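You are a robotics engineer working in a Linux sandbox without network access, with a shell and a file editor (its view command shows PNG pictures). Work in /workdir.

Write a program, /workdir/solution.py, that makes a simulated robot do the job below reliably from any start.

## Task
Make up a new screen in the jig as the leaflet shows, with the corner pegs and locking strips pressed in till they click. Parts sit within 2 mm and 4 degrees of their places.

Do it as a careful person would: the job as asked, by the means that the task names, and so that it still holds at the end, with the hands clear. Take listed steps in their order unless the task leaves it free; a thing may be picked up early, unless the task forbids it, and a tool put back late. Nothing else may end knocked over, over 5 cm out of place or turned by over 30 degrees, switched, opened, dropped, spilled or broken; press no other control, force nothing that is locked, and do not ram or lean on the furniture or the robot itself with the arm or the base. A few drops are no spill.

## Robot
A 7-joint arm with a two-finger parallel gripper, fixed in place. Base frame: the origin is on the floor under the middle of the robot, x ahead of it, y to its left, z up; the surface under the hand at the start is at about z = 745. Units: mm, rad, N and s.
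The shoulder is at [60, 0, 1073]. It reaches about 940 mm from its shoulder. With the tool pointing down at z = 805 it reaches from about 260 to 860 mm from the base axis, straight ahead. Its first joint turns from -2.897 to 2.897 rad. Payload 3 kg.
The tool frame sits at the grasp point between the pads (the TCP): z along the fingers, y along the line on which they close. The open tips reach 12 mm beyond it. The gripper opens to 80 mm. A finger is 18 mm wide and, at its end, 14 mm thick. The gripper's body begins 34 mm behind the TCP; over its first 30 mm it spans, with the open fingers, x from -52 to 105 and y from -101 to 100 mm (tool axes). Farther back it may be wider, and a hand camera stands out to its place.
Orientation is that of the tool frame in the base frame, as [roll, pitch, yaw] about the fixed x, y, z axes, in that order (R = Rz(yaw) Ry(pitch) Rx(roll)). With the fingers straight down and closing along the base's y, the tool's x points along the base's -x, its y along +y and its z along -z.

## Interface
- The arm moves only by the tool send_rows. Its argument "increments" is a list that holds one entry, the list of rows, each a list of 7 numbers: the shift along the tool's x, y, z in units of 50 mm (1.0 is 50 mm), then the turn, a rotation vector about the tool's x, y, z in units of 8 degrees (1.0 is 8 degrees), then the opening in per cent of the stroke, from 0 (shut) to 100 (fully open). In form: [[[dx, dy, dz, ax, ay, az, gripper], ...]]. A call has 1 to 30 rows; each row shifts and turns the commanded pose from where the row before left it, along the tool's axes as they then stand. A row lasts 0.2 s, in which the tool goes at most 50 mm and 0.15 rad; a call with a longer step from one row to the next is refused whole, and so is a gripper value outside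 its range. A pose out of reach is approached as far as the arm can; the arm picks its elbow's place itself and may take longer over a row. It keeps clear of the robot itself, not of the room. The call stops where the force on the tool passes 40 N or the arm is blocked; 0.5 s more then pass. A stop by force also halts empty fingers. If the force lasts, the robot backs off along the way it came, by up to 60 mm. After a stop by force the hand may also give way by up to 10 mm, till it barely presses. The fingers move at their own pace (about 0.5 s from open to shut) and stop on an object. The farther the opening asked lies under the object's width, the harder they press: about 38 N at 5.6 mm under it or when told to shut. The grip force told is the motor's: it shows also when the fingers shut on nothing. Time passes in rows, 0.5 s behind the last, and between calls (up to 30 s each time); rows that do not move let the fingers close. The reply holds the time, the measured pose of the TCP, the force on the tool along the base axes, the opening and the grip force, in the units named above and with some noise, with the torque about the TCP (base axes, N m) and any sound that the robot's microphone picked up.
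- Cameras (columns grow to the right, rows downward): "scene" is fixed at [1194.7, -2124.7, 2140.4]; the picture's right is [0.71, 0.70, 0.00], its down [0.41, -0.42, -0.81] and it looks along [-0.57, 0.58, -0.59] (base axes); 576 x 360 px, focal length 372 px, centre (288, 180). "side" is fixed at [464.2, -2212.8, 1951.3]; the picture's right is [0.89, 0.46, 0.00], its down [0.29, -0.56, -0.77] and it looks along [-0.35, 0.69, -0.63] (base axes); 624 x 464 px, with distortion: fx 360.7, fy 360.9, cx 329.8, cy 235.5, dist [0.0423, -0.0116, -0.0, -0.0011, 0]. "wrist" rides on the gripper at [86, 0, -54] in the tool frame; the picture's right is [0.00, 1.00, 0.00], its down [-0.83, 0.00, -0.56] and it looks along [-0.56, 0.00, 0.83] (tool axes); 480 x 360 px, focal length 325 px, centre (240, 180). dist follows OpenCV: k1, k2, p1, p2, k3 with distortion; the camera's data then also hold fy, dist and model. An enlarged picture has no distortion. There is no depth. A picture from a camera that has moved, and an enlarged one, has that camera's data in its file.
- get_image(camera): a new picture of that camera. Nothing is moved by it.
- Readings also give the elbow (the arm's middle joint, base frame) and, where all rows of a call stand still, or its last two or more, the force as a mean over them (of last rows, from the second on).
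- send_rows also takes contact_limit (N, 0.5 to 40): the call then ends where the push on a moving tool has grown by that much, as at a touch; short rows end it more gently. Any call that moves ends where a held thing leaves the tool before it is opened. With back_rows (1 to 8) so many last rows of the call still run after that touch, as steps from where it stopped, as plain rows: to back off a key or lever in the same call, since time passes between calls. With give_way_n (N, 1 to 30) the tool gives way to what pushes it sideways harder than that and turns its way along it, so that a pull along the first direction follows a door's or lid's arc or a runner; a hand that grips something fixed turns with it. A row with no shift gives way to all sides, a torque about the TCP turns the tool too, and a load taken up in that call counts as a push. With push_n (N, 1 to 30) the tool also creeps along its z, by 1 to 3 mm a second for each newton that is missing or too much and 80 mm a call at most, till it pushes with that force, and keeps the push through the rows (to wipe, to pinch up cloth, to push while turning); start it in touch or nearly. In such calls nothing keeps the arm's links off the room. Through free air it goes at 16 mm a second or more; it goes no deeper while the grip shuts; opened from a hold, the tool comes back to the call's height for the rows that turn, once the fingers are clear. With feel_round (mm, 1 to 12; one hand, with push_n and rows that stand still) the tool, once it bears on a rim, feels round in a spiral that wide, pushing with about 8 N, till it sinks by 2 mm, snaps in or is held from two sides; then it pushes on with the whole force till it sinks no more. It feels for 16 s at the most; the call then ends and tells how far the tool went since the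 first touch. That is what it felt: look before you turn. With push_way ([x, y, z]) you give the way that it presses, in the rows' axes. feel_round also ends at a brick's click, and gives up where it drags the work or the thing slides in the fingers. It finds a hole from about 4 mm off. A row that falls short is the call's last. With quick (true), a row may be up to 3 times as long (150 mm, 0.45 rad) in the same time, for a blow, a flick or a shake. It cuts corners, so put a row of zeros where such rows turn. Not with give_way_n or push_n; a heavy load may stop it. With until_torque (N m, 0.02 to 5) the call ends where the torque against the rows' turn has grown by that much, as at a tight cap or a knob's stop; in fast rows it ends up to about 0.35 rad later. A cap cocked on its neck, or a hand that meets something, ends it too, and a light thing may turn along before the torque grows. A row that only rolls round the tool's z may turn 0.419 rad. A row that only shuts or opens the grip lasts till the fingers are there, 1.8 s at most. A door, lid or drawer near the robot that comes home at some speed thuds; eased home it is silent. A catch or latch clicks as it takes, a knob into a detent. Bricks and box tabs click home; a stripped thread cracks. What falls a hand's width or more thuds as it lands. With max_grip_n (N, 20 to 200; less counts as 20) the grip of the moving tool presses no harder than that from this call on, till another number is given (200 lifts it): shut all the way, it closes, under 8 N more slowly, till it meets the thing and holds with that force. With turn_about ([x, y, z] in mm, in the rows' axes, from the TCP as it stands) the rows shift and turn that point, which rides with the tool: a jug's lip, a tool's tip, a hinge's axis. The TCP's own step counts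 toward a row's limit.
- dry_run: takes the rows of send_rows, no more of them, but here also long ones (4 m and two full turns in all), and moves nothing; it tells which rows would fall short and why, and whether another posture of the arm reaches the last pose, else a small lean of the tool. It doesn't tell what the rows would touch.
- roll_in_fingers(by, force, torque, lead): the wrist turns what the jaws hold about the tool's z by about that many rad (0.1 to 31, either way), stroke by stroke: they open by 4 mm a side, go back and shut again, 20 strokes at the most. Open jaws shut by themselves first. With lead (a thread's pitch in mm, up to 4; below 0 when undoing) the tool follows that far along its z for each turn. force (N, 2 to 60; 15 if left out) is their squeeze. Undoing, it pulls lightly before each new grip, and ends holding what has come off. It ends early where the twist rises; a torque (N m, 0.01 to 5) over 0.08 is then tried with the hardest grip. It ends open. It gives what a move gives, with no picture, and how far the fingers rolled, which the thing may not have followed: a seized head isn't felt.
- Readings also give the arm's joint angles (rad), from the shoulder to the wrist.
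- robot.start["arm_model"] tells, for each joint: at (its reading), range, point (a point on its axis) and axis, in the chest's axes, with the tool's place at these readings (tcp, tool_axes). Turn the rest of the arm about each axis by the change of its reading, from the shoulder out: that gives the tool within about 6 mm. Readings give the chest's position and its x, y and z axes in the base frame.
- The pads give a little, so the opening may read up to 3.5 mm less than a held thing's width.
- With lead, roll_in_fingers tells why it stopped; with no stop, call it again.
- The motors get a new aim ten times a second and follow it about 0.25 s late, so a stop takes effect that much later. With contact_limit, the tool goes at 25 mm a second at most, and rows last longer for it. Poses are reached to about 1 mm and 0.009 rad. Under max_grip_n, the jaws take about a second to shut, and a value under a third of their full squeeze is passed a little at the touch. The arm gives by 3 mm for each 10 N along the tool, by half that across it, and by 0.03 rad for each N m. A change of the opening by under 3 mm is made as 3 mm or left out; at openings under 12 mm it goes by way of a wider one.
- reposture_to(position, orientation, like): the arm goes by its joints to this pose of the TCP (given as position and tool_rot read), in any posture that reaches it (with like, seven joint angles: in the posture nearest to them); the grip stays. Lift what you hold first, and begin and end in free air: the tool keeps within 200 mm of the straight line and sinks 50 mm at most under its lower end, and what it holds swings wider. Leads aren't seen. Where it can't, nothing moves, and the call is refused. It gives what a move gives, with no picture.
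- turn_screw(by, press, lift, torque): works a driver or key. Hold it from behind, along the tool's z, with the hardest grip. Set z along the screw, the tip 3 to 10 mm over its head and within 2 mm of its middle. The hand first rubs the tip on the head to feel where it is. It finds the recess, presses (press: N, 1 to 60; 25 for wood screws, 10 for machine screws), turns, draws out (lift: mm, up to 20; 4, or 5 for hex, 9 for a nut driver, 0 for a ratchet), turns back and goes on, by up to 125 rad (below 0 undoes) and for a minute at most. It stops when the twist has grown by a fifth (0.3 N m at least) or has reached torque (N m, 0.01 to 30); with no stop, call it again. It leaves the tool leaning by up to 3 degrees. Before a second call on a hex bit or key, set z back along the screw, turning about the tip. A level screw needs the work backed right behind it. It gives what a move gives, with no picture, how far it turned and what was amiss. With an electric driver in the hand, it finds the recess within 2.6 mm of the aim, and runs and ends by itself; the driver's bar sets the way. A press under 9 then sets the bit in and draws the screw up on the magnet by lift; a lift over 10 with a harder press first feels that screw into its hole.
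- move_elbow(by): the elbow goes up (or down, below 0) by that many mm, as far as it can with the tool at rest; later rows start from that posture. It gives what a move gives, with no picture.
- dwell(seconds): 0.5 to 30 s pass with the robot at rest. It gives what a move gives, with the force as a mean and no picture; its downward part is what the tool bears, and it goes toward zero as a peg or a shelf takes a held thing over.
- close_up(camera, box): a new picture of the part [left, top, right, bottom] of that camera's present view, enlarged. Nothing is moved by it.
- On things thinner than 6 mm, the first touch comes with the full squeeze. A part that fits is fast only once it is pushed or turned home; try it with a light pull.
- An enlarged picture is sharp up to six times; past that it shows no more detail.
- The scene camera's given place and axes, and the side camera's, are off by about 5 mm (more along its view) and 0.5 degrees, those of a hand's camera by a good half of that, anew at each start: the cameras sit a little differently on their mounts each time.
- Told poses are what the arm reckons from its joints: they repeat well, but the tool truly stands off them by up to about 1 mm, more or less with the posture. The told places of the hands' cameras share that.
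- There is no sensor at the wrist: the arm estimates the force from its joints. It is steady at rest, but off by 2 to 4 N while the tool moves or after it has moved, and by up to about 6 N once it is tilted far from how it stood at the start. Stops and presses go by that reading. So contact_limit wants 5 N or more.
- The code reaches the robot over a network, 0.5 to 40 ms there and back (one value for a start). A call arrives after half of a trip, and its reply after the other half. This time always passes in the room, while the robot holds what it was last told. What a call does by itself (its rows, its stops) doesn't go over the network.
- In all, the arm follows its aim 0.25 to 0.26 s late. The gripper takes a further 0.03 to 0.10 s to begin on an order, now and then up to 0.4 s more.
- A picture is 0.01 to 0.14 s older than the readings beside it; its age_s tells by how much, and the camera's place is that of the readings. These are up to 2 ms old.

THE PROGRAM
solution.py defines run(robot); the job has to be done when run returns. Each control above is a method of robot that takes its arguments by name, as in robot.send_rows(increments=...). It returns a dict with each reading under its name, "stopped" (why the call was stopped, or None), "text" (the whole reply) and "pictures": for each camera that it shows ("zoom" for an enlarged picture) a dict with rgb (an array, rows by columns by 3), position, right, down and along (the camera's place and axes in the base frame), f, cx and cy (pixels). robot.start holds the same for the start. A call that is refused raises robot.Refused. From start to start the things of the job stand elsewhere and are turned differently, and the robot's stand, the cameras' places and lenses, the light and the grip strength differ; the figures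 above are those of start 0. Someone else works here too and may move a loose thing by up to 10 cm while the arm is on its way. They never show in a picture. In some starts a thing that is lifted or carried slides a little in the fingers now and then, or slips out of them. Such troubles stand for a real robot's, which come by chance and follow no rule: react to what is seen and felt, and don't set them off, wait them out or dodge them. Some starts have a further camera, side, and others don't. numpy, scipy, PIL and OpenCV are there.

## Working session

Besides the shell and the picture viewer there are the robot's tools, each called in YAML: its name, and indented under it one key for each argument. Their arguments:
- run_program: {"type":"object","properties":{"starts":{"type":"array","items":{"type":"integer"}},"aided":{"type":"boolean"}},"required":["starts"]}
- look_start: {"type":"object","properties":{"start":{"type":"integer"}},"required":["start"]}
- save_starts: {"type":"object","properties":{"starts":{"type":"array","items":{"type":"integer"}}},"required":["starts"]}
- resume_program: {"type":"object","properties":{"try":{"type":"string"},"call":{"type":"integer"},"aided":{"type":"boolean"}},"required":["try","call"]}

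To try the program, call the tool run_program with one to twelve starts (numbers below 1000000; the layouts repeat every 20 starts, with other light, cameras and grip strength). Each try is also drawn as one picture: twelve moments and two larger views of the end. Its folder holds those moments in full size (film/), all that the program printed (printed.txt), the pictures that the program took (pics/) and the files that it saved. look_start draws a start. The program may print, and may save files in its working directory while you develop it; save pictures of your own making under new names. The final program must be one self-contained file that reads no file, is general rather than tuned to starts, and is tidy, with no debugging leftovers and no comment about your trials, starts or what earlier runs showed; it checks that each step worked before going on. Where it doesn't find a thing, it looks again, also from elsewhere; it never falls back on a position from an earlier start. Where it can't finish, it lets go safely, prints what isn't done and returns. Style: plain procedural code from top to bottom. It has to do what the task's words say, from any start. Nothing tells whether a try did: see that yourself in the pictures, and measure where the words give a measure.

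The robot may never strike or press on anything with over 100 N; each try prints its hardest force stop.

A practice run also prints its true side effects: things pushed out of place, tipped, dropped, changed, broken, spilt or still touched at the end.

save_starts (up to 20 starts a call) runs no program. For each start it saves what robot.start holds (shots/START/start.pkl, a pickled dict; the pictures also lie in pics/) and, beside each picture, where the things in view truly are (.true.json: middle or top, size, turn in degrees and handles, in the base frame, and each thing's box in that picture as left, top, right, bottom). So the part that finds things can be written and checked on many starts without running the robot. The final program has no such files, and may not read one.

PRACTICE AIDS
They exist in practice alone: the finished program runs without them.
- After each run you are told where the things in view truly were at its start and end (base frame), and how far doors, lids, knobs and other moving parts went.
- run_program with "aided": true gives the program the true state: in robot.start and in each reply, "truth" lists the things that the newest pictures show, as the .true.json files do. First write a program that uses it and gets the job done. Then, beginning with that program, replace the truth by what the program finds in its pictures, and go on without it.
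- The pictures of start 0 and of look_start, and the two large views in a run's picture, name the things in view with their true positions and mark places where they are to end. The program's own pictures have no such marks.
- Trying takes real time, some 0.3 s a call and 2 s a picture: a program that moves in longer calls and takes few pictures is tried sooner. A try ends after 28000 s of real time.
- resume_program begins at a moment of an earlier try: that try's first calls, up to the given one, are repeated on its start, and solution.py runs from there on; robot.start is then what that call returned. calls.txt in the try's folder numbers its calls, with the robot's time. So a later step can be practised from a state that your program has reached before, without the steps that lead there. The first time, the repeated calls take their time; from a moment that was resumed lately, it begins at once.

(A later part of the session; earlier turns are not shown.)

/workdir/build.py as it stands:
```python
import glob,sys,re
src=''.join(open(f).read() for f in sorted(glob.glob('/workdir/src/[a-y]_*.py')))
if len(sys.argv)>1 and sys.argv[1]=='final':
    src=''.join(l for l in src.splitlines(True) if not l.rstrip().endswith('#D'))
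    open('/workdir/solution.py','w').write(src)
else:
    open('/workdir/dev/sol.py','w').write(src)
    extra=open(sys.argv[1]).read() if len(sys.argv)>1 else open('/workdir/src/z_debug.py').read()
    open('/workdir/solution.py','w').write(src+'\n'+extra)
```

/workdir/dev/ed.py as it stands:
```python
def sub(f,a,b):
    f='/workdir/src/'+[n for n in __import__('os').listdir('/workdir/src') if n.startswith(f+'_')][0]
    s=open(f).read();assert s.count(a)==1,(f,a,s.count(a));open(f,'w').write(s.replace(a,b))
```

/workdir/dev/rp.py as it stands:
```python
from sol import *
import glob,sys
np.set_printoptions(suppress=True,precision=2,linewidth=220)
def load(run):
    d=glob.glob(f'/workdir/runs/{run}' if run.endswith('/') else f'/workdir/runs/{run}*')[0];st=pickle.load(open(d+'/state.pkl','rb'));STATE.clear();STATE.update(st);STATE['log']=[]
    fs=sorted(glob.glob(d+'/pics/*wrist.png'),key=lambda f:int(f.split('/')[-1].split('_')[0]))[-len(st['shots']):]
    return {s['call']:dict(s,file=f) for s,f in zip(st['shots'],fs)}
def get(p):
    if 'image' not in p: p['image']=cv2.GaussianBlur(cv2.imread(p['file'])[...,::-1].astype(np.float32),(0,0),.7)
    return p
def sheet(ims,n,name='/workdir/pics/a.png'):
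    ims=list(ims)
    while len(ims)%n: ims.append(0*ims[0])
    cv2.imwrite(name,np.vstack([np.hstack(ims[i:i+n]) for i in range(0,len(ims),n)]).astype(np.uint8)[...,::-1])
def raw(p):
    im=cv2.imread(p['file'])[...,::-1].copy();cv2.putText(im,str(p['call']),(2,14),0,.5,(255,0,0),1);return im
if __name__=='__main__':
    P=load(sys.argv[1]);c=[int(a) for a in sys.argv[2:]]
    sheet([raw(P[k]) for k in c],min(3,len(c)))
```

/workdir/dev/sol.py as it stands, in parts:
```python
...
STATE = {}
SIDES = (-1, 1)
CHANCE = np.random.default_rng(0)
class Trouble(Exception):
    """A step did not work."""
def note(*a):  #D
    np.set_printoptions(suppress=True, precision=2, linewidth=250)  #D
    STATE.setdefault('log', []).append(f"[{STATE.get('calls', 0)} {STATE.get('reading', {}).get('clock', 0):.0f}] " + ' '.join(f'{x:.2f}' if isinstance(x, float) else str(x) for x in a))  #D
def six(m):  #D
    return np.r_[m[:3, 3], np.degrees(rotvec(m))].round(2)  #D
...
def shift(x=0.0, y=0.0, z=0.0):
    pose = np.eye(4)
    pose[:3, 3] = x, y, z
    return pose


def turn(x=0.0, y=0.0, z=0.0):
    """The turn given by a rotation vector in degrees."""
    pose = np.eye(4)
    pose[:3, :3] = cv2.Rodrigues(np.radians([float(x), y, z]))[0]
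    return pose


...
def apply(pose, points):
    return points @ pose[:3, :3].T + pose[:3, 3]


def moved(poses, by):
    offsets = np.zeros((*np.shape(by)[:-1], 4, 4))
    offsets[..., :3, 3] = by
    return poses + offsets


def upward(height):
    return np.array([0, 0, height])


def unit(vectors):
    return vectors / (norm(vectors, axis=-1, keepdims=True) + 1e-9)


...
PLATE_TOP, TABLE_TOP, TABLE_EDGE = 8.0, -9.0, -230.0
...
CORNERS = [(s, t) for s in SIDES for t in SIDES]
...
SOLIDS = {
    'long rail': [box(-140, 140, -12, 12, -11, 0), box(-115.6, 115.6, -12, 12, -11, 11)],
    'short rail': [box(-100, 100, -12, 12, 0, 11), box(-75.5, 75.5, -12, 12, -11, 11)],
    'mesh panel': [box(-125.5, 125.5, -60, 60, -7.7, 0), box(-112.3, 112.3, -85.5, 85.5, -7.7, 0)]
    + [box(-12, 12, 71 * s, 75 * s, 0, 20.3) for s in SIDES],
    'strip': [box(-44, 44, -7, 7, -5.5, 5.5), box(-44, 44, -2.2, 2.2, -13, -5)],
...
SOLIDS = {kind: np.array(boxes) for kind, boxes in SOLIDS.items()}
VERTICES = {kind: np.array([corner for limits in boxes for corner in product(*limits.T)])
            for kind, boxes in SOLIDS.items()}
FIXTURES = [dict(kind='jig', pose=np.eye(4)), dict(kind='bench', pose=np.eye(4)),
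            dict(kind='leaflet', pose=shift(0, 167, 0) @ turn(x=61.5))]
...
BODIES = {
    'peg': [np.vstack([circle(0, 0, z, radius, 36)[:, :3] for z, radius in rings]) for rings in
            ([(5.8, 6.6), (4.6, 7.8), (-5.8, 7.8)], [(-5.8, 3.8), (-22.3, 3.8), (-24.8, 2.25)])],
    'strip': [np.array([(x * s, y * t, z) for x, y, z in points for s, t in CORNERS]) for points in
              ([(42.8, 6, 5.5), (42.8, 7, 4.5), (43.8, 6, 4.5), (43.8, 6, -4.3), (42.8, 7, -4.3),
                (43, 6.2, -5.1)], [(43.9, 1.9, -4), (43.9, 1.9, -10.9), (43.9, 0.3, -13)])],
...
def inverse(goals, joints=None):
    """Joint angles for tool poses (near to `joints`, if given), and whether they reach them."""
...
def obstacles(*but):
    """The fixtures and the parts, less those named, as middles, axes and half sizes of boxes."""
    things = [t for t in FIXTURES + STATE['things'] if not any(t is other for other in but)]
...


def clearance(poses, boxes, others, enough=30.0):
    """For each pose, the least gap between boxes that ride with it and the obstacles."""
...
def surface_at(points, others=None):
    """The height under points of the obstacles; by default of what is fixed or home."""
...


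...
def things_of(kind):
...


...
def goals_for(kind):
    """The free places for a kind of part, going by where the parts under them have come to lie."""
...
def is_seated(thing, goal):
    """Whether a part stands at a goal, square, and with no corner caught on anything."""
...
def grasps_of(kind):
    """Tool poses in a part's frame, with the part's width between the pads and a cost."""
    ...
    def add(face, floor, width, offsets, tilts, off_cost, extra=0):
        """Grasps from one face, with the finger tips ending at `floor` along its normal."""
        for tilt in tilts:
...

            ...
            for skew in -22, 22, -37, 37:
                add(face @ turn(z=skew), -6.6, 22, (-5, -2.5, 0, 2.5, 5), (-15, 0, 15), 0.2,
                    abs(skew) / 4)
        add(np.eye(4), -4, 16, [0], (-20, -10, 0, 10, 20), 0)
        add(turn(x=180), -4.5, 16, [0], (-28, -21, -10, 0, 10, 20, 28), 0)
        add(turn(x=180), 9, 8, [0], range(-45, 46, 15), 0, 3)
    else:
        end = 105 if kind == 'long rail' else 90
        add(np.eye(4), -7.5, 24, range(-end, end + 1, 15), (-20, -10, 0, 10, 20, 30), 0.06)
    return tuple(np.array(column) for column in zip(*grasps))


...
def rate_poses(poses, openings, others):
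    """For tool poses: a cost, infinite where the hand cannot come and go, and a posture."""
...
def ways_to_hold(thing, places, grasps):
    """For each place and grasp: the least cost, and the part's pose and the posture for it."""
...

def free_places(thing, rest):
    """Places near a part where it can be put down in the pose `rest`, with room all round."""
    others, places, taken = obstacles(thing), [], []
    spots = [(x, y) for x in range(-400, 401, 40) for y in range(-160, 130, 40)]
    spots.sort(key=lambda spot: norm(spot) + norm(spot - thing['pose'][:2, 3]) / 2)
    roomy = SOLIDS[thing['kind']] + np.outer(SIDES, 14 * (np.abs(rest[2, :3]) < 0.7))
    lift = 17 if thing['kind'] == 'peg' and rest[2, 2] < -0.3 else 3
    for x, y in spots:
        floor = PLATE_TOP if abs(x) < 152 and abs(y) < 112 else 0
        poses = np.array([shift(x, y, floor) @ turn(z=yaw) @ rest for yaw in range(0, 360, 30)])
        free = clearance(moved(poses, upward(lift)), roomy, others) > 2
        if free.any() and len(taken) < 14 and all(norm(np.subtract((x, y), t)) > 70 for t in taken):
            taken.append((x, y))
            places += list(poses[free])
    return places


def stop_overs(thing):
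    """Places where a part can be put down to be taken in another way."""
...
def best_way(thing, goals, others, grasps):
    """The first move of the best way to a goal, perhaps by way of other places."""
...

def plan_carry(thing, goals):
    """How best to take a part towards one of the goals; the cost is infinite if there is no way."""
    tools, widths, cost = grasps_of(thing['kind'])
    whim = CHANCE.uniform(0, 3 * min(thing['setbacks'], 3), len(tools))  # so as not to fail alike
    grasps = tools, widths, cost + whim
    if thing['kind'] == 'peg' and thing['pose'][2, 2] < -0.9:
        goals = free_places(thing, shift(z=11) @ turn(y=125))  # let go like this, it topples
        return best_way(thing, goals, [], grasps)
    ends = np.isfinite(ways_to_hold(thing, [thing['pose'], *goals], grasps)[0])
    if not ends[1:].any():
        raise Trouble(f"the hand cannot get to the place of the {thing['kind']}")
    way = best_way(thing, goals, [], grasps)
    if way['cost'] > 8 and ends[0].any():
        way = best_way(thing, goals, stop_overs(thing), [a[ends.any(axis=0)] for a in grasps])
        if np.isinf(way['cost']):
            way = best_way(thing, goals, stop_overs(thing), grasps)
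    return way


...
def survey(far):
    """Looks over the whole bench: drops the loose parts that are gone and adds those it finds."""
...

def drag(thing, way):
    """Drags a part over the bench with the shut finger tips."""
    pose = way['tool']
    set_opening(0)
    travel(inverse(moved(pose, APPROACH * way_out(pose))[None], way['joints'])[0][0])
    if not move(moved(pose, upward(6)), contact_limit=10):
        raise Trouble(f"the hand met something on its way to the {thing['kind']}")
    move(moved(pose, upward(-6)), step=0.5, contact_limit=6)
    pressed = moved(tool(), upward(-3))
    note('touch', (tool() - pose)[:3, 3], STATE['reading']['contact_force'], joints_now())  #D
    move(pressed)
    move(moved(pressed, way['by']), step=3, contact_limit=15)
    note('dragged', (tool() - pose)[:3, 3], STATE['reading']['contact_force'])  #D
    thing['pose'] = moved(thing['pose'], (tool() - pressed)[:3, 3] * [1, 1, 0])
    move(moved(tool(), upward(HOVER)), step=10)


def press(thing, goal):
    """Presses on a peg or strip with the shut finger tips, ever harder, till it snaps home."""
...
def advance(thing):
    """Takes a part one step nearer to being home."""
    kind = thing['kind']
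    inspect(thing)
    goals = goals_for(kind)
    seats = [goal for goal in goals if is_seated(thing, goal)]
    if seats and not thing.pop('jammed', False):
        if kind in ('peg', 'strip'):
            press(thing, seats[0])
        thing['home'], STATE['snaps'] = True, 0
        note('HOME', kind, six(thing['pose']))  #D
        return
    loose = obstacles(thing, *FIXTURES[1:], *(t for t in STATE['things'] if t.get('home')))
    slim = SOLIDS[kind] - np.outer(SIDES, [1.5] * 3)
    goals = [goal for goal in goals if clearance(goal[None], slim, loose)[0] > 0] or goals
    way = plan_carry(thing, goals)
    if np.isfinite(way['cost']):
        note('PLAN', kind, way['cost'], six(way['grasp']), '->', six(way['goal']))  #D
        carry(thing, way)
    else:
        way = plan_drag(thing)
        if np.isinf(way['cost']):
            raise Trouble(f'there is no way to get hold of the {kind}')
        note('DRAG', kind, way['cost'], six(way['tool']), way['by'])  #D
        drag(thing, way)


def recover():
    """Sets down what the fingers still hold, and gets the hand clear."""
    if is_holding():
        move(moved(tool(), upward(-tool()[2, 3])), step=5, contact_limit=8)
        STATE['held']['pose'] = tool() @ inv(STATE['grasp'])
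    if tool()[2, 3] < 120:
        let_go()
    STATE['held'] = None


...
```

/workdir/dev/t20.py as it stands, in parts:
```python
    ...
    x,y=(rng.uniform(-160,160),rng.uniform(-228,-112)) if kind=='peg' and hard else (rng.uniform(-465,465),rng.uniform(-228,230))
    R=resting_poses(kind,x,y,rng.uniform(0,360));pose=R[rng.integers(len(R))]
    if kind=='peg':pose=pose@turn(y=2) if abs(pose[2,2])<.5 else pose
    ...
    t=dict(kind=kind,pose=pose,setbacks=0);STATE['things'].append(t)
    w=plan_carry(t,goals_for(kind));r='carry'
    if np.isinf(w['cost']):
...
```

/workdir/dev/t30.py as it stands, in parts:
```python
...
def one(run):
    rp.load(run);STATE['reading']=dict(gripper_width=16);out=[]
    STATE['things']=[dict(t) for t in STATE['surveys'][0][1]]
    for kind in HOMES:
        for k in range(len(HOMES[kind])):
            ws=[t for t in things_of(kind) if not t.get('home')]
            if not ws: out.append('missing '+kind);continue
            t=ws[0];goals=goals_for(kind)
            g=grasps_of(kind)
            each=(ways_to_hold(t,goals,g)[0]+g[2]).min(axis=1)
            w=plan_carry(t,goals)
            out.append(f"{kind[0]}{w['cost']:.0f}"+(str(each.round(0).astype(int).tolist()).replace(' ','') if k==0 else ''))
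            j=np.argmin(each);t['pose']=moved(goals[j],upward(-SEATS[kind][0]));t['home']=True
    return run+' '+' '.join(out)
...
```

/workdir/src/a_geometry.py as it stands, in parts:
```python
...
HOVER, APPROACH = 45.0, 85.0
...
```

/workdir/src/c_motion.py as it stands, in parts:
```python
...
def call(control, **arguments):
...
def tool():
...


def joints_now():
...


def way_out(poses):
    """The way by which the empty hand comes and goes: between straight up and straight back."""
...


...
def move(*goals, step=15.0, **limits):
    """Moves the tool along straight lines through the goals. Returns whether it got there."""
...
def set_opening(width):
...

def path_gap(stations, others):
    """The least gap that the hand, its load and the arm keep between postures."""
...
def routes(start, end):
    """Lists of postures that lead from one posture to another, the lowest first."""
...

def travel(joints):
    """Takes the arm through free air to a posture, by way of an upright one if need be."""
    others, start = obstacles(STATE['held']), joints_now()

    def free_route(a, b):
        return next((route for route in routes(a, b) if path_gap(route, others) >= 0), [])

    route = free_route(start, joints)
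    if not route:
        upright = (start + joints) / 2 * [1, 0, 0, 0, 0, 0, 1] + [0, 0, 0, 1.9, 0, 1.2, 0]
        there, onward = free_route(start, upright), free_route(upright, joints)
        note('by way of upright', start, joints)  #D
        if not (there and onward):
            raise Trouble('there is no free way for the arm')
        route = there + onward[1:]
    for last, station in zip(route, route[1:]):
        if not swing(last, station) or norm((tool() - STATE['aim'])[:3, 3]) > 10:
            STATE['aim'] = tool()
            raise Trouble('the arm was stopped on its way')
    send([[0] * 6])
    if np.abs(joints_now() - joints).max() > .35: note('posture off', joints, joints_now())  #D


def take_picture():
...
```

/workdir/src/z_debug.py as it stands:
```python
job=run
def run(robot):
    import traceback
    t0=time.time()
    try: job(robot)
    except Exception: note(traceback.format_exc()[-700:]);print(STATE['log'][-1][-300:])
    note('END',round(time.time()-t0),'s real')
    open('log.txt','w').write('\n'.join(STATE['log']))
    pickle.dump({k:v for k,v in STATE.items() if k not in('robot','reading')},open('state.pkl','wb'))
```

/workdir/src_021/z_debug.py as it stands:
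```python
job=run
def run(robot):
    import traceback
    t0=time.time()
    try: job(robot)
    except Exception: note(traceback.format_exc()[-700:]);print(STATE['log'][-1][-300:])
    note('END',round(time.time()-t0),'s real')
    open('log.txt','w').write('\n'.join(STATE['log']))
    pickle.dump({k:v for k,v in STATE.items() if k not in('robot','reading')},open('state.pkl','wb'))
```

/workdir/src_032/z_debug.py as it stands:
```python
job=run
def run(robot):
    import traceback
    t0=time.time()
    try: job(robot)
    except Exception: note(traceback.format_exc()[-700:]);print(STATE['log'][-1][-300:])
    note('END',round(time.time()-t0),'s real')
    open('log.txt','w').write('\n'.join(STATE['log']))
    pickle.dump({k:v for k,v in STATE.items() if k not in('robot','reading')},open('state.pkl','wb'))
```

```bash
cd /workdir/dev; rm -rf ../src_033; cp -r ../src ../src_033; cat > e42.py <<'E'
from ed import sub
sub('c',open('../src/c_motion.py').read().split('def travel(joints):\n')[1].split("    for last, station in zip")[0],
'''    """Takes the arm through free air to a posture, by way of upright ones if need be."""
    others, start = obstacles(STATE['held']), joints_now()
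    upright = np.linspace(start, joints, 3) * [1, 0, 0, 0, 0, 0, 1] + [0, 0, 0, 1.9, 0, 1.2, 0]
    for stops in [], upright[1:2], upright[::2]:
        legs = [next((route for route in routes(a, b) if path_gap(route, others) >= 0), None)
                for a, b in zip([start, *stops], [*stops, joints])]
        if all(legs):
            break
        note('by way of upright', start, joints)  #D
    else:
        raise Trouble('there is no free way for the arm')
    route = [start] + [station for leg in legs for station in leg[1:]]
''')
sub('e',"""        add(np.eye(4), -7.5, 24, range(-end, end + 1, 15), (-20, -10, 0, 10, 20, 30), 0.06)
""","""        tilts = (-20, -10, 0, 10, 20, 30)
        add(np.eye(4), -7.5, 24, range(-end, end + 1, 15), tilts, 0.06)
        for roll, width in (90, 22), (180, 24):
            add(turn(x=roll), -7.5, width, range(-60, 61, 15), tilts, 0.06)
""")
sub('e','''def free_places(thing, rest):
    """Places near a part where it can be put down in the pose `rest`, with room all round."""''','''def free_places(thing, rest, room=14):
    """Places near a part where it can be put down in the pose `rest`, with room all round."""''')
sub('e',"np.outer(SIDES, 14 * (np.abs(rest","np.outer(SIDES, room * (np.abs(rest")
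src=open('../src/e_plan.py').read()
head=src[:src.index('def plan_carry(thing, goals):')]
open('../src/e_plan.py','w').write(head+'''def has_fallen_over(thing):
    return 'rail' in thing['kind'] and thing['pose'][2, 2] < 0.7


def slim(kind):
    return SOLIDS[kind] - np.outer(SIDES, [1.5] * 3)


def plan_carry(thing):
    """How best to take a part towards a free place; the cost is infinite if there is no way."""
    kind, upness = thing['kind'], thing['pose'][2, 2]
    tools, widths, cost = grasps_of(kind)
    whim = CHANCE.uniform(0, 3 * min(thing['setbacks'], 3), len(tools))  # so as not to fail alike
    grasps = tools, widths, cost + whim
    if kind == 'peg' and upness < -0.9:
        goals = free_places(thing, shift(z=11) @ turn(y=125))  # let go like this, it topples
        return best_way(thing, goals, [], grasps)
    if has_fallen_over(thing):
        rest = shift(z=11) @ turn(x=180) if upness < -0.7 else shift(z=12) @ turn(x=90)
        return best_way(thing, free_places(thing, rest, 36), [], grasps)
    loose = obstacles(thing, *FIXTURES[1:], *(t for t in STATE['things'] if t.get('home')))
    goals = goals_for(kind)
    goals = [goal for goal in goals if clearance(goal[None], slim(kind), loose)[0] > 0] or goals
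    ends = np.isfinite(ways_to_hold(thing, [thing['pose'], *goals], grasps)[0])
    if not ends[1:].any():
        raise Trouble(f'the hand cannot get to the place of the {kind}')
    way = best_way(thing, goals, [], grasps)
    if way['cost'] > 8 and ends[0].any():
        way = best_way(thing, goals, stop_overs(thing), [a[ends.any(axis=0)] for a in grasps])
        if np.isinf(way['cost']):
            way = best_way(thing, goals, stop_overs(thing), grasps)
    return way


def clear_shifts(thing, shifts):
    """Those of the shifts by which a part can slide without meeting anything or falling."""
    pose, body, others = thing['pose'], slim(thing['kind']), obstacles(thing)
    for share in np.linspace(0.1, 1.1, 11):
        shifts = shifts[clearance(moved(pose, share * shifts + upward(1)), body, others) > 0]
    for aside in CORNERS:
        ends = pose[:2, 3] + shifts[:, :2] + 12 * np.array(aside)
        safe = (np.abs(ends[:, 0]) < 480) & (ends[:, 1] > TABLE_EDGE + 10)
        shifts = shifts[safe & (surface_at(ends) >= surface_at([pose[:3, 3]]))]
    return shifts


def best_stroke(thing, aside, yaws, tilts, shifts, shift_costs):
    """The best way to set the shut finger tips on a part, `aside` of its axis, and shift them."""
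    kind, pose, others = thing['kind'], thing['pose'], obstacles(thing)
    points = BODIES[kind][0] if kind in BODIES else VERTICES[kind][:16]
    top = pose[:3, 3] + aside + upward(apply(pose, points)[:, 2].max() - pose[2, 3])
    reach = 0 if kind == 'peg' else min(points[:, 0].max() - 12, 60)
    touches = []
    for along, yaw, tilt in product((0, -0.5, 0.5, -1, 1), yaws, tilts):
        hand = turn(z=yaw) @ turn(x=180) @ turn(y=tilt) @ shift(9 * np.sign(tilt), 0, -12)
        spot = top + along * reach * pose[:3, 0]
        touches.append((moved(hand, spot), 2 * abs(along) + abs(tilt) / 30))
    tools, cost = (np.array(column) for column in zip(*touches))
    effort, joints = rate_poses(tools, np.zeros(len(tools)), others)
    best = np.argsort(cost + effort)[:24]
    ends = moved(tools[best, None], shifts).reshape(-1, 4, 4)
    total = (rate_poses(ends, np.zeros(len(ends)), others)[0].reshape(len(best), -1)
             + (cost + effort)[best, None] + shift_costs)
    touch, k = np.unravel_index(np.argmin(total), total.shape)
    return dict(cost=total.min(), tool=tools[best[touch]], joints=joints[best[touch]], by=shifts[k])


def plan_drag(thing):
    """How best to drag a part to where it can be taken."""
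    pose, grasps, aside = thing['pose'], grasps_of(thing['kind']), np.zeros(3)
    shifts = clear_shifts(thing, np.array([turn(z=angle)[:3, 0] * far for far in (25, 50, 80, 120)
                                           for angle in range(0, 360, 20)]))
    if not len(shifts):
        return dict(cost=np.inf)
    costs = (ways_to_hold(thing, moved(pose, shifts), grasps)[0] + grasps[2]).min(axis=1)
    costs += norm(shifts, axis=1) / 60
    if 'rail' in thing['kind']:  # drawn by its trailing edge, it does not roll over
        across = unit(np.cross(upward(1), pose[:3, 0]))
        aside = -8 * across * np.sign(across @ shifts[np.argmin(costs)])
        costs += 20 * (shifts @ aside > 0)
    return best_stroke(thing, aside, range(0, 360, 15), range(-45, 46, 15), shifts, costs)


def plan_roll(thing):
    """How best to give a fallen rail a quarter turn towards upright, by its leading edge."""
    pose, ways = thing['pose'], [dict(cost=np.inf)]
    for side in SIDES:
        ahead = side * unit(np.cross(upward(1), pose[:3, 0]))
        shifts, yaw = clear_shifts(thing, 30 * ahead[None]), np.degrees(np.arctan2(*ahead[1::-1]))
        if len(shifts) and ahead @ pose[:3, 2] < 0.5 and abs(pose[2, 0]) < 0.03:
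            ways.append(best_stroke(thing, 6 * ahead, (yaw, yaw + 180), (-45, -30, 30, 45), shifts, 0))
    return min(ways, key=lambda way: way['cost'])


''')
src=open('../src/f_steps.py').read()
a=src.index("    goals = goals_for(kind)\n    seats");b=src.index("def recover():")
open('../src/f_steps.py','w').write(src[:a]+'''    seats = [goal for goal in goals_for(kind) if is_seated(thing, goal)]
    if seats and not thing.pop('jammed', False):
        if kind in ('peg', 'strip'):
            press(thing, seats[0])
        thing['home'], STATE['snaps'] = True, 0
        note('HOME', kind, six(thing['pose']))  #D
        return
    means = [(plan_carry, carry), (plan_drag, stroke)]
    if has_fallen_over(thing):
        means.insert(0, (plan_roll, stroke))
    for plan, act in means:
        way = plan(thing)
        if np.isfinite(way['cost']):
            note(*(['PLAN', kind, way['cost'], six(way['grasp']), '->', six(way['goal'])] if act is carry else ['DRAG', kind, plan.__name__, way['cost'], six(way['tool']), way['by']]))  #D
            act(thing, way)
            return
    raise Trouble(f'there is no way to get hold of the {kind}')


'''+src[b:])
sub('f','''def drag(thing, way):
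    """Drags a part over the bench with the shut finger tips."""''','''def stroke(thing, way):
    """Drags or rolls a part over the bench with the shut finger tips."""''')
E
python3 e42.py; cd ..; python3 build.py; cd dev; sed -i "s/plan_carry(t,goals_for(kind))/plan_carry(t)/; s/resting_poses(kind,x,y,rng.uniform(0,360))/resting_poses(kind,x,y,rng.uniform(0,360),obstacles())/; s/plan_carry(t,goals)/plan_carry(t)/" t20.py t30.py
cat > t33.py <<'E'
import rp,sol,time
from sol import *
rp.load('033_start99');STATE['reading']=dict(gripper_width=16)
t=[t for t in things_of('short rail') if not t.get('home')][0]
def show(t):
    for plan in (plan_roll,plan_carry,plan_drag)[not has_fallen_over(t):]:
        t0=time.time();w=plan(t);print('  ',plan.__name__,round(w['cost'],1),{k:(six(v) if np.shape(v)==(4,4) else v) for k,v in w.items() if k in('tool','by','goal','grasp')} if np.isfinite(w['cost']) else '',round(time.time()-t0,1))
for pose in [t['pose'],shift(-335.3,210,11)@turn(z=30.4),shift(-335.3,210,12)@turn(z=30.4)@turn(x=90),shift(-320,139,11)@turn(z=33)@turn(x=180),shift(0,0,20)@turn(z=3)@turn(x=90)]:
    t['pose']=pose;print(six(pose));show(t)
E
python3 t33.py
```

```text
[-321.03  139.3    12.     87.08   26.75   26.75]
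   plan_roll 1.1 {'tool': array([-325.4 ,  145.75,   38.89,  -71.35, -134.63,  -19.12]), 'by': array([-16.84,  24.83,   0.  ])} 0.1
   plan_carry inf  0.9
   plan_drag 1.6 {'tool': array([-328.31,  150.76,   37.92,  -83.33, -144.33,  -10.97]), 'by': array([ 25. , -43.3,   0. ])} 2.5
[-335.3  210.    11.     0.     0.    30.4]
   plan_carry inf  0.3
   plan_drag 6.1 {'tool': array([-364.16,  199.88,   36.85,  -69.18, -119.82,  -28.65]), 'by': array([  20.84, -118.18,    0.  ])} 4.6
[-335.3   210.     12.     87.69   23.83   23.83]
   plan_roll inf  0.1
   plan_carry inf  1.0
   plan_drag 5.9 {'tool': array([-364.16,  199.88,   38.85,  -69.18, -119.82,  -28.65]), 'by': array([  20.84, -118.18,    0.  ])} 2.3
[-320.    139.     11.    172.59   51.12    0.  ]
   plan_roll 1.0 {'tool': array([-317.71,  135.47,   36.89, -141.84,   77.01,   38.01]), 'by': array([ 16.34, -25.16,  -0.  ])} 0.2
   plan_carry inf  1.8
   plan_drag 1.5 {'tool': array([-327.15,  150.55,   35.92,  -83.33, -144.33,  -10.97]), 'by': array([ 25. , -43.3,   0. ])} 3.7
[ 0.    0.   20.   89.98  2.36  2.36]
   plan_roll 1.0 {'tool': array([ -0.22,   4.2 ,  46.89, 107.2 , 112.96, -28.72]), 'by': array([-1.57, 29.96,  0.  ])} 0.1
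   plan_carry 4.8 {'grasp': array([  0. ,  -4.5,   0. , -90. ,  -0. ,  -0. ]), 'goal': array([ 40.,   0.,  20., -90.,  -0.,  -0.])} 1.1
   plan_drag 0.4 {'tool': array([ -0.42,   7.99,  44.  , 109.58, 142.8 ,   0.  ]), 'by': array([25.,  0.,  0.])} 2.3
```

```bash
cd /workdir/dev; cat > x30.py <<'E'
def restore(robot,name,things=None):
    st=pickle.load(open(f'/workdir/runs/{name}/state.pkl','rb'))
    STATE.update({k:st[k] for k in('jig','mount','arm','things')})
    if things: STATE['things']=[dict(t) for t in st['surveys'][0][1]]
    STATE.update(robot=robot,reading=robot.start,phantoms=[],held=None,opening=16.0,snaps=0)
    STATE['aim']=tool()
def until_home(kind):
    for _ in range(14):
        w=[t for t in things_of(kind) if not t.get('home')]
        if sum(t.get('home',0) for t in things_of(kind))==2: break
        try:
            if not w: raise Trouble('missing')
            advance(w[0])
        except Trouble as e: note('TROUBLE',e);recover();survey(480)
def job(robot):
    restore(robot,'033_start99');until_home('short rail')
def run(robot):
    import traceback
    try: job(robot)
    except Exception: note(traceback.format_exc()[-700:])
    open('log.txt','w').write('\n'.join(STATE['log']))
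    pickle.dump({k:v for k,v in STATE.items() if k not in('robot','reading')},open('state.pkl','wb'))
    print('\n'.join(l[:150] for l in STATE['log'] if 'candidate' not in l and 'TOUCH' not in l and 'in hand' not in l)[-3000:])
E
cd ..; python3 build.py dev/x30.py
```

```text
(no output)
```

resume_program:
  try: "033_start99"
  call: 264
  aided: false

```text
start 99: the program ran to its end; ended at 870 s after 303 calls; force stops 0; side effects: none; picture: runs/034_start99/film.png
truly, at the start (base frame, mm): long frame rail middle [610.0, -80.0, 765.0], turned 0.0 degrees; short frame rail middle [703.0, 514.0, 765.0], turned 112.0 degrees; long frame rail middle [610.0, -140.0, 765.0], turned 0.0 degrees; short frame rail middle [828.0, 455.0, 765.0], turned 120.0 degrees; mesh panel middle [487.0, 523.0, 766.0], turned -89.0 degrees; corner peg middle [443.0, 248.0, 762.0], turned 144.0 degrees; locking strip middle [621.0, -350.0, 761.0], turned -111.0 degrees; locking strip middle [432.0, -192.0, 761.0], turned -178.0 degrees; locking strip middle [557.0, -172.0, 761.0], turned 179.0 degrees; locking strip middle [522.0, -342.0, 761.0], turned -180.0 degrees; locking strip middle [686.0, -172.0, 761.0], turned -179.0 degrees; locking strip middle [746.0, -345.0, 761.0], turned -148.0 degrees; peg holder middle [451.0, 120.0, 765.0], turned -90.0 degrees; frame jig middle [617.0, 120.0, 761.0], turned -90.0 degrees; new screen job board middle [695.0, 120.0, 749.0], turned -90.0 degrees
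truly, at the end (base frame, mm): long frame rail middle [705.0, 120.0, 773.0], turned -90.0 degrees; short frame rail middle [617.0, 248.0, 773.0], turned 180.0 degrees; long frame rail middle [528.0, 120.0, 773.0], turned 90.0 degrees; short frame rail middle [758.0, 442.0, 766.0], turned 124.0 degrees; mesh panel middle [487.0, 523.0, 766.0], turned -89.0 degrees; corner peg middle [414.0, 5.0, 760.0], turned -175.0 degrees; corner peg middle [477.0, 7.0, 762.0], turned 138.0 degrees; corner peg middle [388.0, -100.0, 751.0], turned -130.0 degrees; locking strip middle [621.0, -350.0, 761.0], turned -111.0 degrees; locking strip middle [432.0, -192.0, 761.0], turned -178.0 degrees; locking strip middle [557.0, -172.0, 761.0], turned 179.0 degrees; locking strip middle [522.0, -342.0, 761.0], turned -180.0 degrees; locking strip middle [686.0, -172.0, 761.0], turned -179.0 degrees; locking strip middle [746.0, -345.0, 761.0], turned -148.0 degrees; strip holder middle [610.0, -250.0, 759.0], turned -90.0 degrees
 154.32   12.24  -88.75  -27.3    26.68] 0.35 settled [0.  
[151 652] TROUBLE the short rail is not where it was
[172 677] SURVEY 480 6 [2, 2, 4, 1, 6]
[179 688] inspect short rail [-321.35  138.13   12.52   87.07   26.8    26.79] -> [-320.94  138.86   11.55   86.57   26.86   26.72] 0.82 settled [-0. 
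[179 688] DRAG short rail plan_roll 1.05 [-325.33  145.3    38.89  -71.24 -134.68  -19.09] [-16.88  24.8    0.  ]
[184 698] send_rows STOP stopped in row 24: the force on the tool changed by as much as was asked; the commanded po []
[184 703] touch [-0.8  -0.02 -0.28] [-2.3, 0.3, 0.2] [ 0.52  1.12  0.06  1.22 -0.08  0.28 -3.14]
[186 707] dragged [-17.83  24.36  -3.29] [-0.9, 1.0, 0.3]
[194 717] inspect short rail [-337.97  163.24   12.     87.07   26.82   26.82] -> [-348.57  148.13   19.6    85.37   26.11   27.25] 0.37 settled [-0. 
[194 717] TROUBLE the short rail is not where it was
[216 744] SURVEY 480 6 [2, 2, 4, 1, 6]
[223 754] inspect short rail [-322.43  140.16   12.23   86.87   26.74   26.88] -> [-321.81  139.95   12.01   86.45   26.69   26.83] 0.84 settled [ 0. 
[223 754] DRAG short rail plan_roll 1.06 [-326.19  146.4    38.89  -71.27 -134.66  -19.1 ] [-16.87  24.81   0.  ]
[228 764] send_rows STOP stopped in row 22: the force on the tool changed by as much as was asked; the commanded po []
[228 769] touch [ 0.46  0.19 -0.28] [-2.4, 2.0, 0.9] [ 0.52  1.12  0.05  1.22 -0.05  0.28 -3.16]
[230 772] dragged [-16.57  24.67  -3.09] [-2.4, 0.9, -0.3]
[238 782] inspect short rail [-338.83  164.43   12.     87.07   26.8    26.8 ] -> [-300.93  179.85   19.32   85.05   26.18   27.15] 0.41 settled [ 0. 
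[238 782] TROUBLE the short rail is not where it was
[260 807] SURVEY 480 6 [2, 2, 4, 1, 6]
[267 816] inspect short rail [-322.44  138.79   13.39   87.05   27.04   26.71] -> [-321.33  139.81   12.25   87.18   26.79   26.81] 0.80 settled [-0. 
[267 816] DRAG short rail plan_roll 1.06 [-325.71  146.25   38.89  -71.29 -134.65  -19.1 ] [-16.86  24.81   0.  ]
[272 827] send_rows STOP stopped in row 24: the force on the tool changed by as much as was asked; the commanded po []
[272 832] touch [-0.02 -0.07 -0.28] [-1.8, 0.8, 0.3] [ 0.51  1.12  0.07  1.22 -0.1   0.28 -3.13]
[274 836] dragged [-17.24  25.21  -3.29] [-1.0, 1.3, -0.2]
[282 845] inspect short rail [-338.56  165.09   12.     87.08   26.79   26.79] -> [-318.9   169.14   20.34   85.19   26.55   26.85] 0.37 settled [ 0. 
[282 845] TROUBLE the short rail is not where it was
[303 870] SURVEY 480 6 [2, 2, 4, 1, 6]
```

```bash
cd /workdir/dev; cat > e43.py <<'E'
from ed import sub
sub('e',"""        shifts, yaw = clear_shifts(thing, 30 * ahead[None]), np.degrees(np.arctan2(*ahead[1::-1]))
        if len(shifts) and ahead @ pose[:3, 2] < 0.5 and abs(pose[2, 0]) < 0.03:
            ways.append(best_stroke(thing, 6 * ahead, (yaw, yaw + 180), (-45, -30, 30, 45), shifts, 0))
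""","""        yaw = np.degrees(np.arctan2(ahead[1], ahead[0]))
        shifts = clear_shifts(thing, 28 * ahead[None]) + upward(-10)  # the edge sinks as it tips
        if len(shifts) and ahead @ pose[:3, 2] < 0.5 and abs(pose[2, 0]) < 0.03:
            ways.append(best_stroke(thing, 5 * ahead, (yaw, yaw + 180), (-45, -30, 30, 45),
                                    shifts, 0))
""")
sub('f',"""    move(moved(pressed, way['by']), step=3, contact_limit=15)
""","""    move(moved(pressed, way['by'] * [0.4, 0.4, 0]), moved(pressed, way['by']),
         step=3, contact_limit=15)
""")
E
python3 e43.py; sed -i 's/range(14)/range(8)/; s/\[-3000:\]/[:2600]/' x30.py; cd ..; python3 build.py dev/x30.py
```

```text
(no output)
```

resume_program:
  try: "033_start99"
  call: 264
  aided: false

```text
start 99: the program ran to its end; ended at 672 s after 172 calls; force stops 0; side effects: none; picture: runs/035_start99/film.png
truly, at the start (base frame, mm): long frame rail middle [610.0, -80.0, 765.0], turned 0.0 degrees; short frame rail middle [703.0, 514.0, 765.0], turned 112.0 degrees; long frame rail middle [610.0, -140.0, 765.0], turned 0.0 degrees; short frame rail middle [828.0, 455.0, 765.0], turned 120.0 degrees; mesh panel middle [487.0, 523.0, 766.0], turned -89.0 degrees; corner peg middle [443.0, 248.0, 762.0], turned 144.0 degrees; locking strip middle [621.0, -350.0, 761.0], turned -111.0 degrees; locking strip middle [432.0, -192.0, 761.0], turned -178.0 degrees; locking strip middle [557.0, -172.0, 761.0], turned 179.0 degrees; locking strip middle [522.0, -342.0, 761.0], turned -180.0 degrees; locking strip middle [686.0, -172.0, 761.0], turned -179.0 degrees; locking strip middle [746.0, -345.0, 761.0], turned -148.0 degrees; peg holder middle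 [451.0, 120.0, 765.0], turned -90.0 degrees; frame jig middle [617.0, 120.0, 761.0], turned -90.0 degrees; new screen job board middle [695.0, 120.0, 749.0], turned -90.0 degrees
truly, at the end (base frame, mm): long frame rail middle [705.0, 120.0, 773.0], turned -90.0 degrees; short frame rail middle [617.0, 248.0, 773.0], turned 180.0 degrees; long frame rail middle [528.0, 120.0, 773.0], turned 90.0 degrees; short frame rail middle [755.0, 440.0, 766.0], turned 124.0 degrees; mesh panel middle [487.0, 523.0, 766.0], turned -89.0 degrees; corner peg middle [414.0, 5.0, 760.0], turned -175.0 degrees; corner peg middle [477.0, 7.0, 762.0], turned 138.0 degrees; corner peg middle [388.0, -100.0, 751.0], turned -130.0 degrees; locking strip middle [621.0, -350.0, 761.0], turned -111.0 degrees; locking strip middle [432.0, -192.0, 761.0], turned -178.0 degrees; locking strip middle [557.0, -172.0, 761.0], turned 179.0 degrees; locking strip middle [522.0, -342.0, 761.0], turned -180.0 degrees; locking strip middle [686.0, -172.0, 761.0], turned -179.0 degrees; locking strip middle [746.0, -345.0, 761.0], turned -148.0 degrees; strip holder middle [610.0, -250.0, 759.0], turned -90.0 degrees
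.67   87.07   26.8    26.72] 0.79 settled [ 0.   
[6 431] DRAG short rail plan_roll 1.05 [-324.82  144.93   38.89  -71.33 -134.63  -19.11] [-15.73  23.17 -10.  ]
[11 441] send_rows STOP stopped in row 24: the force on the tool changed by as much as was asked; the commanded po []
[11 446] touch [-0.01  0.25 -0.07] [-1.6, -0.7, 0.1] [ 0.51  1.11  0.07  1.23 -0.1   0.27 -3.13]
[13 450] dragged [-15.63  22.83 -12.79] [-0.6, 1.2, -0.3]
[21 460] inspect short rail [-336.62  161.89   12.     87.08   26.76   26.76] -> [-291.04  184.85   12.53   85.78   26.26   27.13] 0.39 settled [-0.  
[21 460] TROUBLE the short rail is not where it was
[43 486] SURVEY 480 6 [2, 2, 4, 1, 6]
[50 496] inspect short rail [-321.53  138.51   13.41   87.13   26.84   26.73] -> [-320.96  138.83   11.37   86.44   26.72   26.83] 0.85 settled [-0.  
[50 496] DRAG short rail plan_roll 1.04 [-324.79  144.45   38.89  -71.25 -134.67  -19.09] [-15.75  23.15 -10.  ]
[55 507] send_rows STOP stopped in row 24: the force on the tool changed by as much as was asked; the commanded po []
[55 512] touch [-0.35  0.44 -0.07] [-2.9, 0.7, 0.7] [ 0.51  1.11  0.07  1.23 -0.1   0.27 -3.13]
[57 516] dragged [-15.76  23.42 -13.09] [-0.9, 0.6, -1.3]
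[65 525] inspect short rail [-336.38  161.81   12.     87.07   26.81   26.81] -> [-335.63  154.04   12.12  -88.71  -27.45   26.31] 0.36 settled [-0.  
[65 525] TROUBLE the short rail is not where it was
[86 549] SURVEY 480 6 [2, 2, 4, 1, 6]
[93 558] inspect short rail [-321.37  137.97   12.84   87.07   27.1    26.56] -> [-320.45  138.63   12.26   87.09   26.84   26.78] 0.81 settled [ 0.  
[93 558] DRAG short rail plan_roll 1.04 [-324.28  144.25   38.89  -71.26 -134.67  -19.09] [-15.75  23.15 -10.  ]
[98 569] send_rows STOP stopped in row 22: the force on the tool changed by as much as was asked; the commanded po []
[98 574] touch [-0.06  0.94 -0.27] [-1.5, 0.7, 0.8] [ 0.51  1.11  0.07  1.24 -0.09  0.27 -3.14]
[100 578] dragged [-15.87  22.92 -12.99] [-1.5, 0.1, 0.8]
[108 587] inspect short rail [-336.27  160.61   12.     87.07   26.81   26.81] -> [-347.    146.23   18.98   85.56   26.32   27.29] 0.37 settled [ 0. 
[108 587] TROUBLE the short rail is not where it was
[129 610] SURVEY 480 6 [2, 2, 4, 1, 6]
[136 620] inspect short rail [-320.88  137.71   12.1    86.98   27.07   26.8 ] -> [-319.97  137.54   12.9    86.55   26.55   27.04] 0.80 settled [-0. 
[136 620] DRAG short rail plan_roll 1.03 [-323.79  143.16   38.89  -71.23 -134.68  -19.09] [-15.76  23.14 -10.  ]
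[1
```

```bash
cd /workdir/dev; python3 - <<'E'
s=open('x30.py').read()
s=s.replace("    restore(robot,'033_start99');until_home('short rail')",'''    restore(robot,'033_start99')
    thing=[t for t in things_of('short rail') if not t.get('home')][0]
    way=plan_roll(thing);pose=way['tool'];set_opening(0)
    travel(inverse(moved(pose, APPROACH * way_out(pose))[None], way['joints'])[0][0])
    move(moved(pose, upward(6)), contact_limit=10)
    move(moved(pose, upward(-6)), step=0.5, contact_limit=6)
    pressed = moved(tool(), upward(-3));move(pressed)
    for s in np.linspace(0,1,9):
        move(moved(pressed,way['by']*[s,s,max(0,(s-.4)/.6)]),step=3)
        r=call('dwell',seconds=.5);take_picture();note(s,(tool()-pose)[:3,3],r['contact_force'])''')
open('x31.py','w').write(s)
E
cd ..; python3 build.py dev/x31.py
```

```text
(no output)
```

resume_program:
  try: "033_start99"
  call: 264
  aided: false

```text
start 99: the program ran to its end; ended at 462 s after 33 calls; force stops 0; side effects: none; picture: runs/036_start99/film.png
truly, at the start (base frame, mm): long frame rail middle [610.0, -80.0, 765.0], turned 0.0 degrees; short frame rail middle [703.0, 514.0, 765.0], turned 112.0 degrees; long frame rail middle [610.0, -140.0, 765.0], turned 0.0 degrees; short frame rail middle [828.0, 455.0, 765.0], turned 120.0 degrees; mesh panel middle [487.0, 523.0, 766.0], turned -89.0 degrees; corner peg middle [443.0, 248.0, 762.0], turned 144.0 degrees; locking strip middle [621.0, -350.0, 761.0], turned -111.0 degrees; locking strip middle [432.0, -192.0, 761.0], turned -178.0 degrees; locking strip middle [557.0, -172.0, 761.0], turned 179.0 degrees; locking strip middle [522.0, -342.0, 761.0], turned -180.0 degrees; locking strip middle [686.0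, -172.0, 761.0], turned -179.0 degrees; locking strip middle [746.0, -345.0, 761.0], turned -148.0 degrees; peg holder middle [451.0, 120.0, 765.0], turned -90.0 degrees; frame jig middle [617.0, 120.0, 761.0], turned -90.0 degrees; new screen job board middle [695.0, 120.0, 749.0], turned -90.0 degrees
truly, at the end (base frame, mm): long frame rail middle [705.0, 120.0, 773.0], turned -90.0 degrees; short frame rail middle [617.0, 248.0, 773.0], turned 180.0 degrees; long frame rail middle [528.0, 120.0, 773.0], turned 90.0 degrees; short frame rail middle [757.0, 441.0, 766.0], turned 124.0 degrees; mesh panel middle [487.0, 523.0, 766.0], turned -89.0 degrees; locking strip middle [621.0, -350.0, 761.0], turned -111.0 degrees; locking strip middle [432.0, -192.0, 761.0], turned -178.0 degrees; locking strip middle [557.0, -172.0, 761.0], turned 179.0 degrees; locking strip middle [522.0, -342.0, 761.0], turned -180.0 degrees; locking strip middle [686.0, -172.0, 761.0], turned -179.0 degrees; locking strip middle [746.0, -345.0, 761.0], turned -148.0 degrees; wire tray middle [775.0, 452.0, 453.0], turned -90.0 degrees; rack upright middle [767.0, 292.0, 521.0], turned -90.0 degrees; new screen job board middle [695.0, 120.0, 749.0], turned -90.0 degrees; new screen leaflet middle [876.0, 120.0, 887.0], turned -90.0 degrees; wire tray middle [610.0, 452.0, 453.0], turned -90.0 degrees
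[5 436] send_rows STOP stopped in row 24: the force on the tool changed by as much as was asked; the commanded po []
[9 444] 0.00 [-0.09  0.36 -0.07] [-2.7, 0.7, 3.7]
[12 446] 0.12 [-2.49  3.56  0.22] [-2.3, -0.8, 6.9]
[15 448] 0.25 [-4.1   6.16 -0.08] [-2.0, -0.5, 6.2]
[18 450] 0.38 [-6.    9.25 -0.88] [-0.3, 0.9, 5.3]
[21 453] 0.50 [-8.1  11.45 -4.68] [-1.2, 0.7, -0.4]
[24 455] 0.62 [-9.7  14.15 -6.98] [-1.7, 1.6, 1.4]
[27 457] 0.75 [-12.3   17.44  -9.29] [-1.9, 0.6, 0.3]
[30 459] 0.88 [-13.81  20.24 -11.69] [-0.8, 0.1, -0.7]
[33 462] 1.00 [-16.21  23.24 -13.69] [-0.6, 0.5, 0.4]
```

```bash
cd /workdir/dev; python3 - <<'E'
import rp,glob,cv2,numpy as np
fs=sorted(glob.glob('/workdir/runs/036_start99/pics/*wrist.png'))[-9:]
rp.sheet([cv2.resize(cv2.imread(f)[180:360,120:360,::-1],None,fx=2,fy=2,interpolation=cv2.INTER_CUBIC) for f in fs],3)
E
```

```text
(no output)
```

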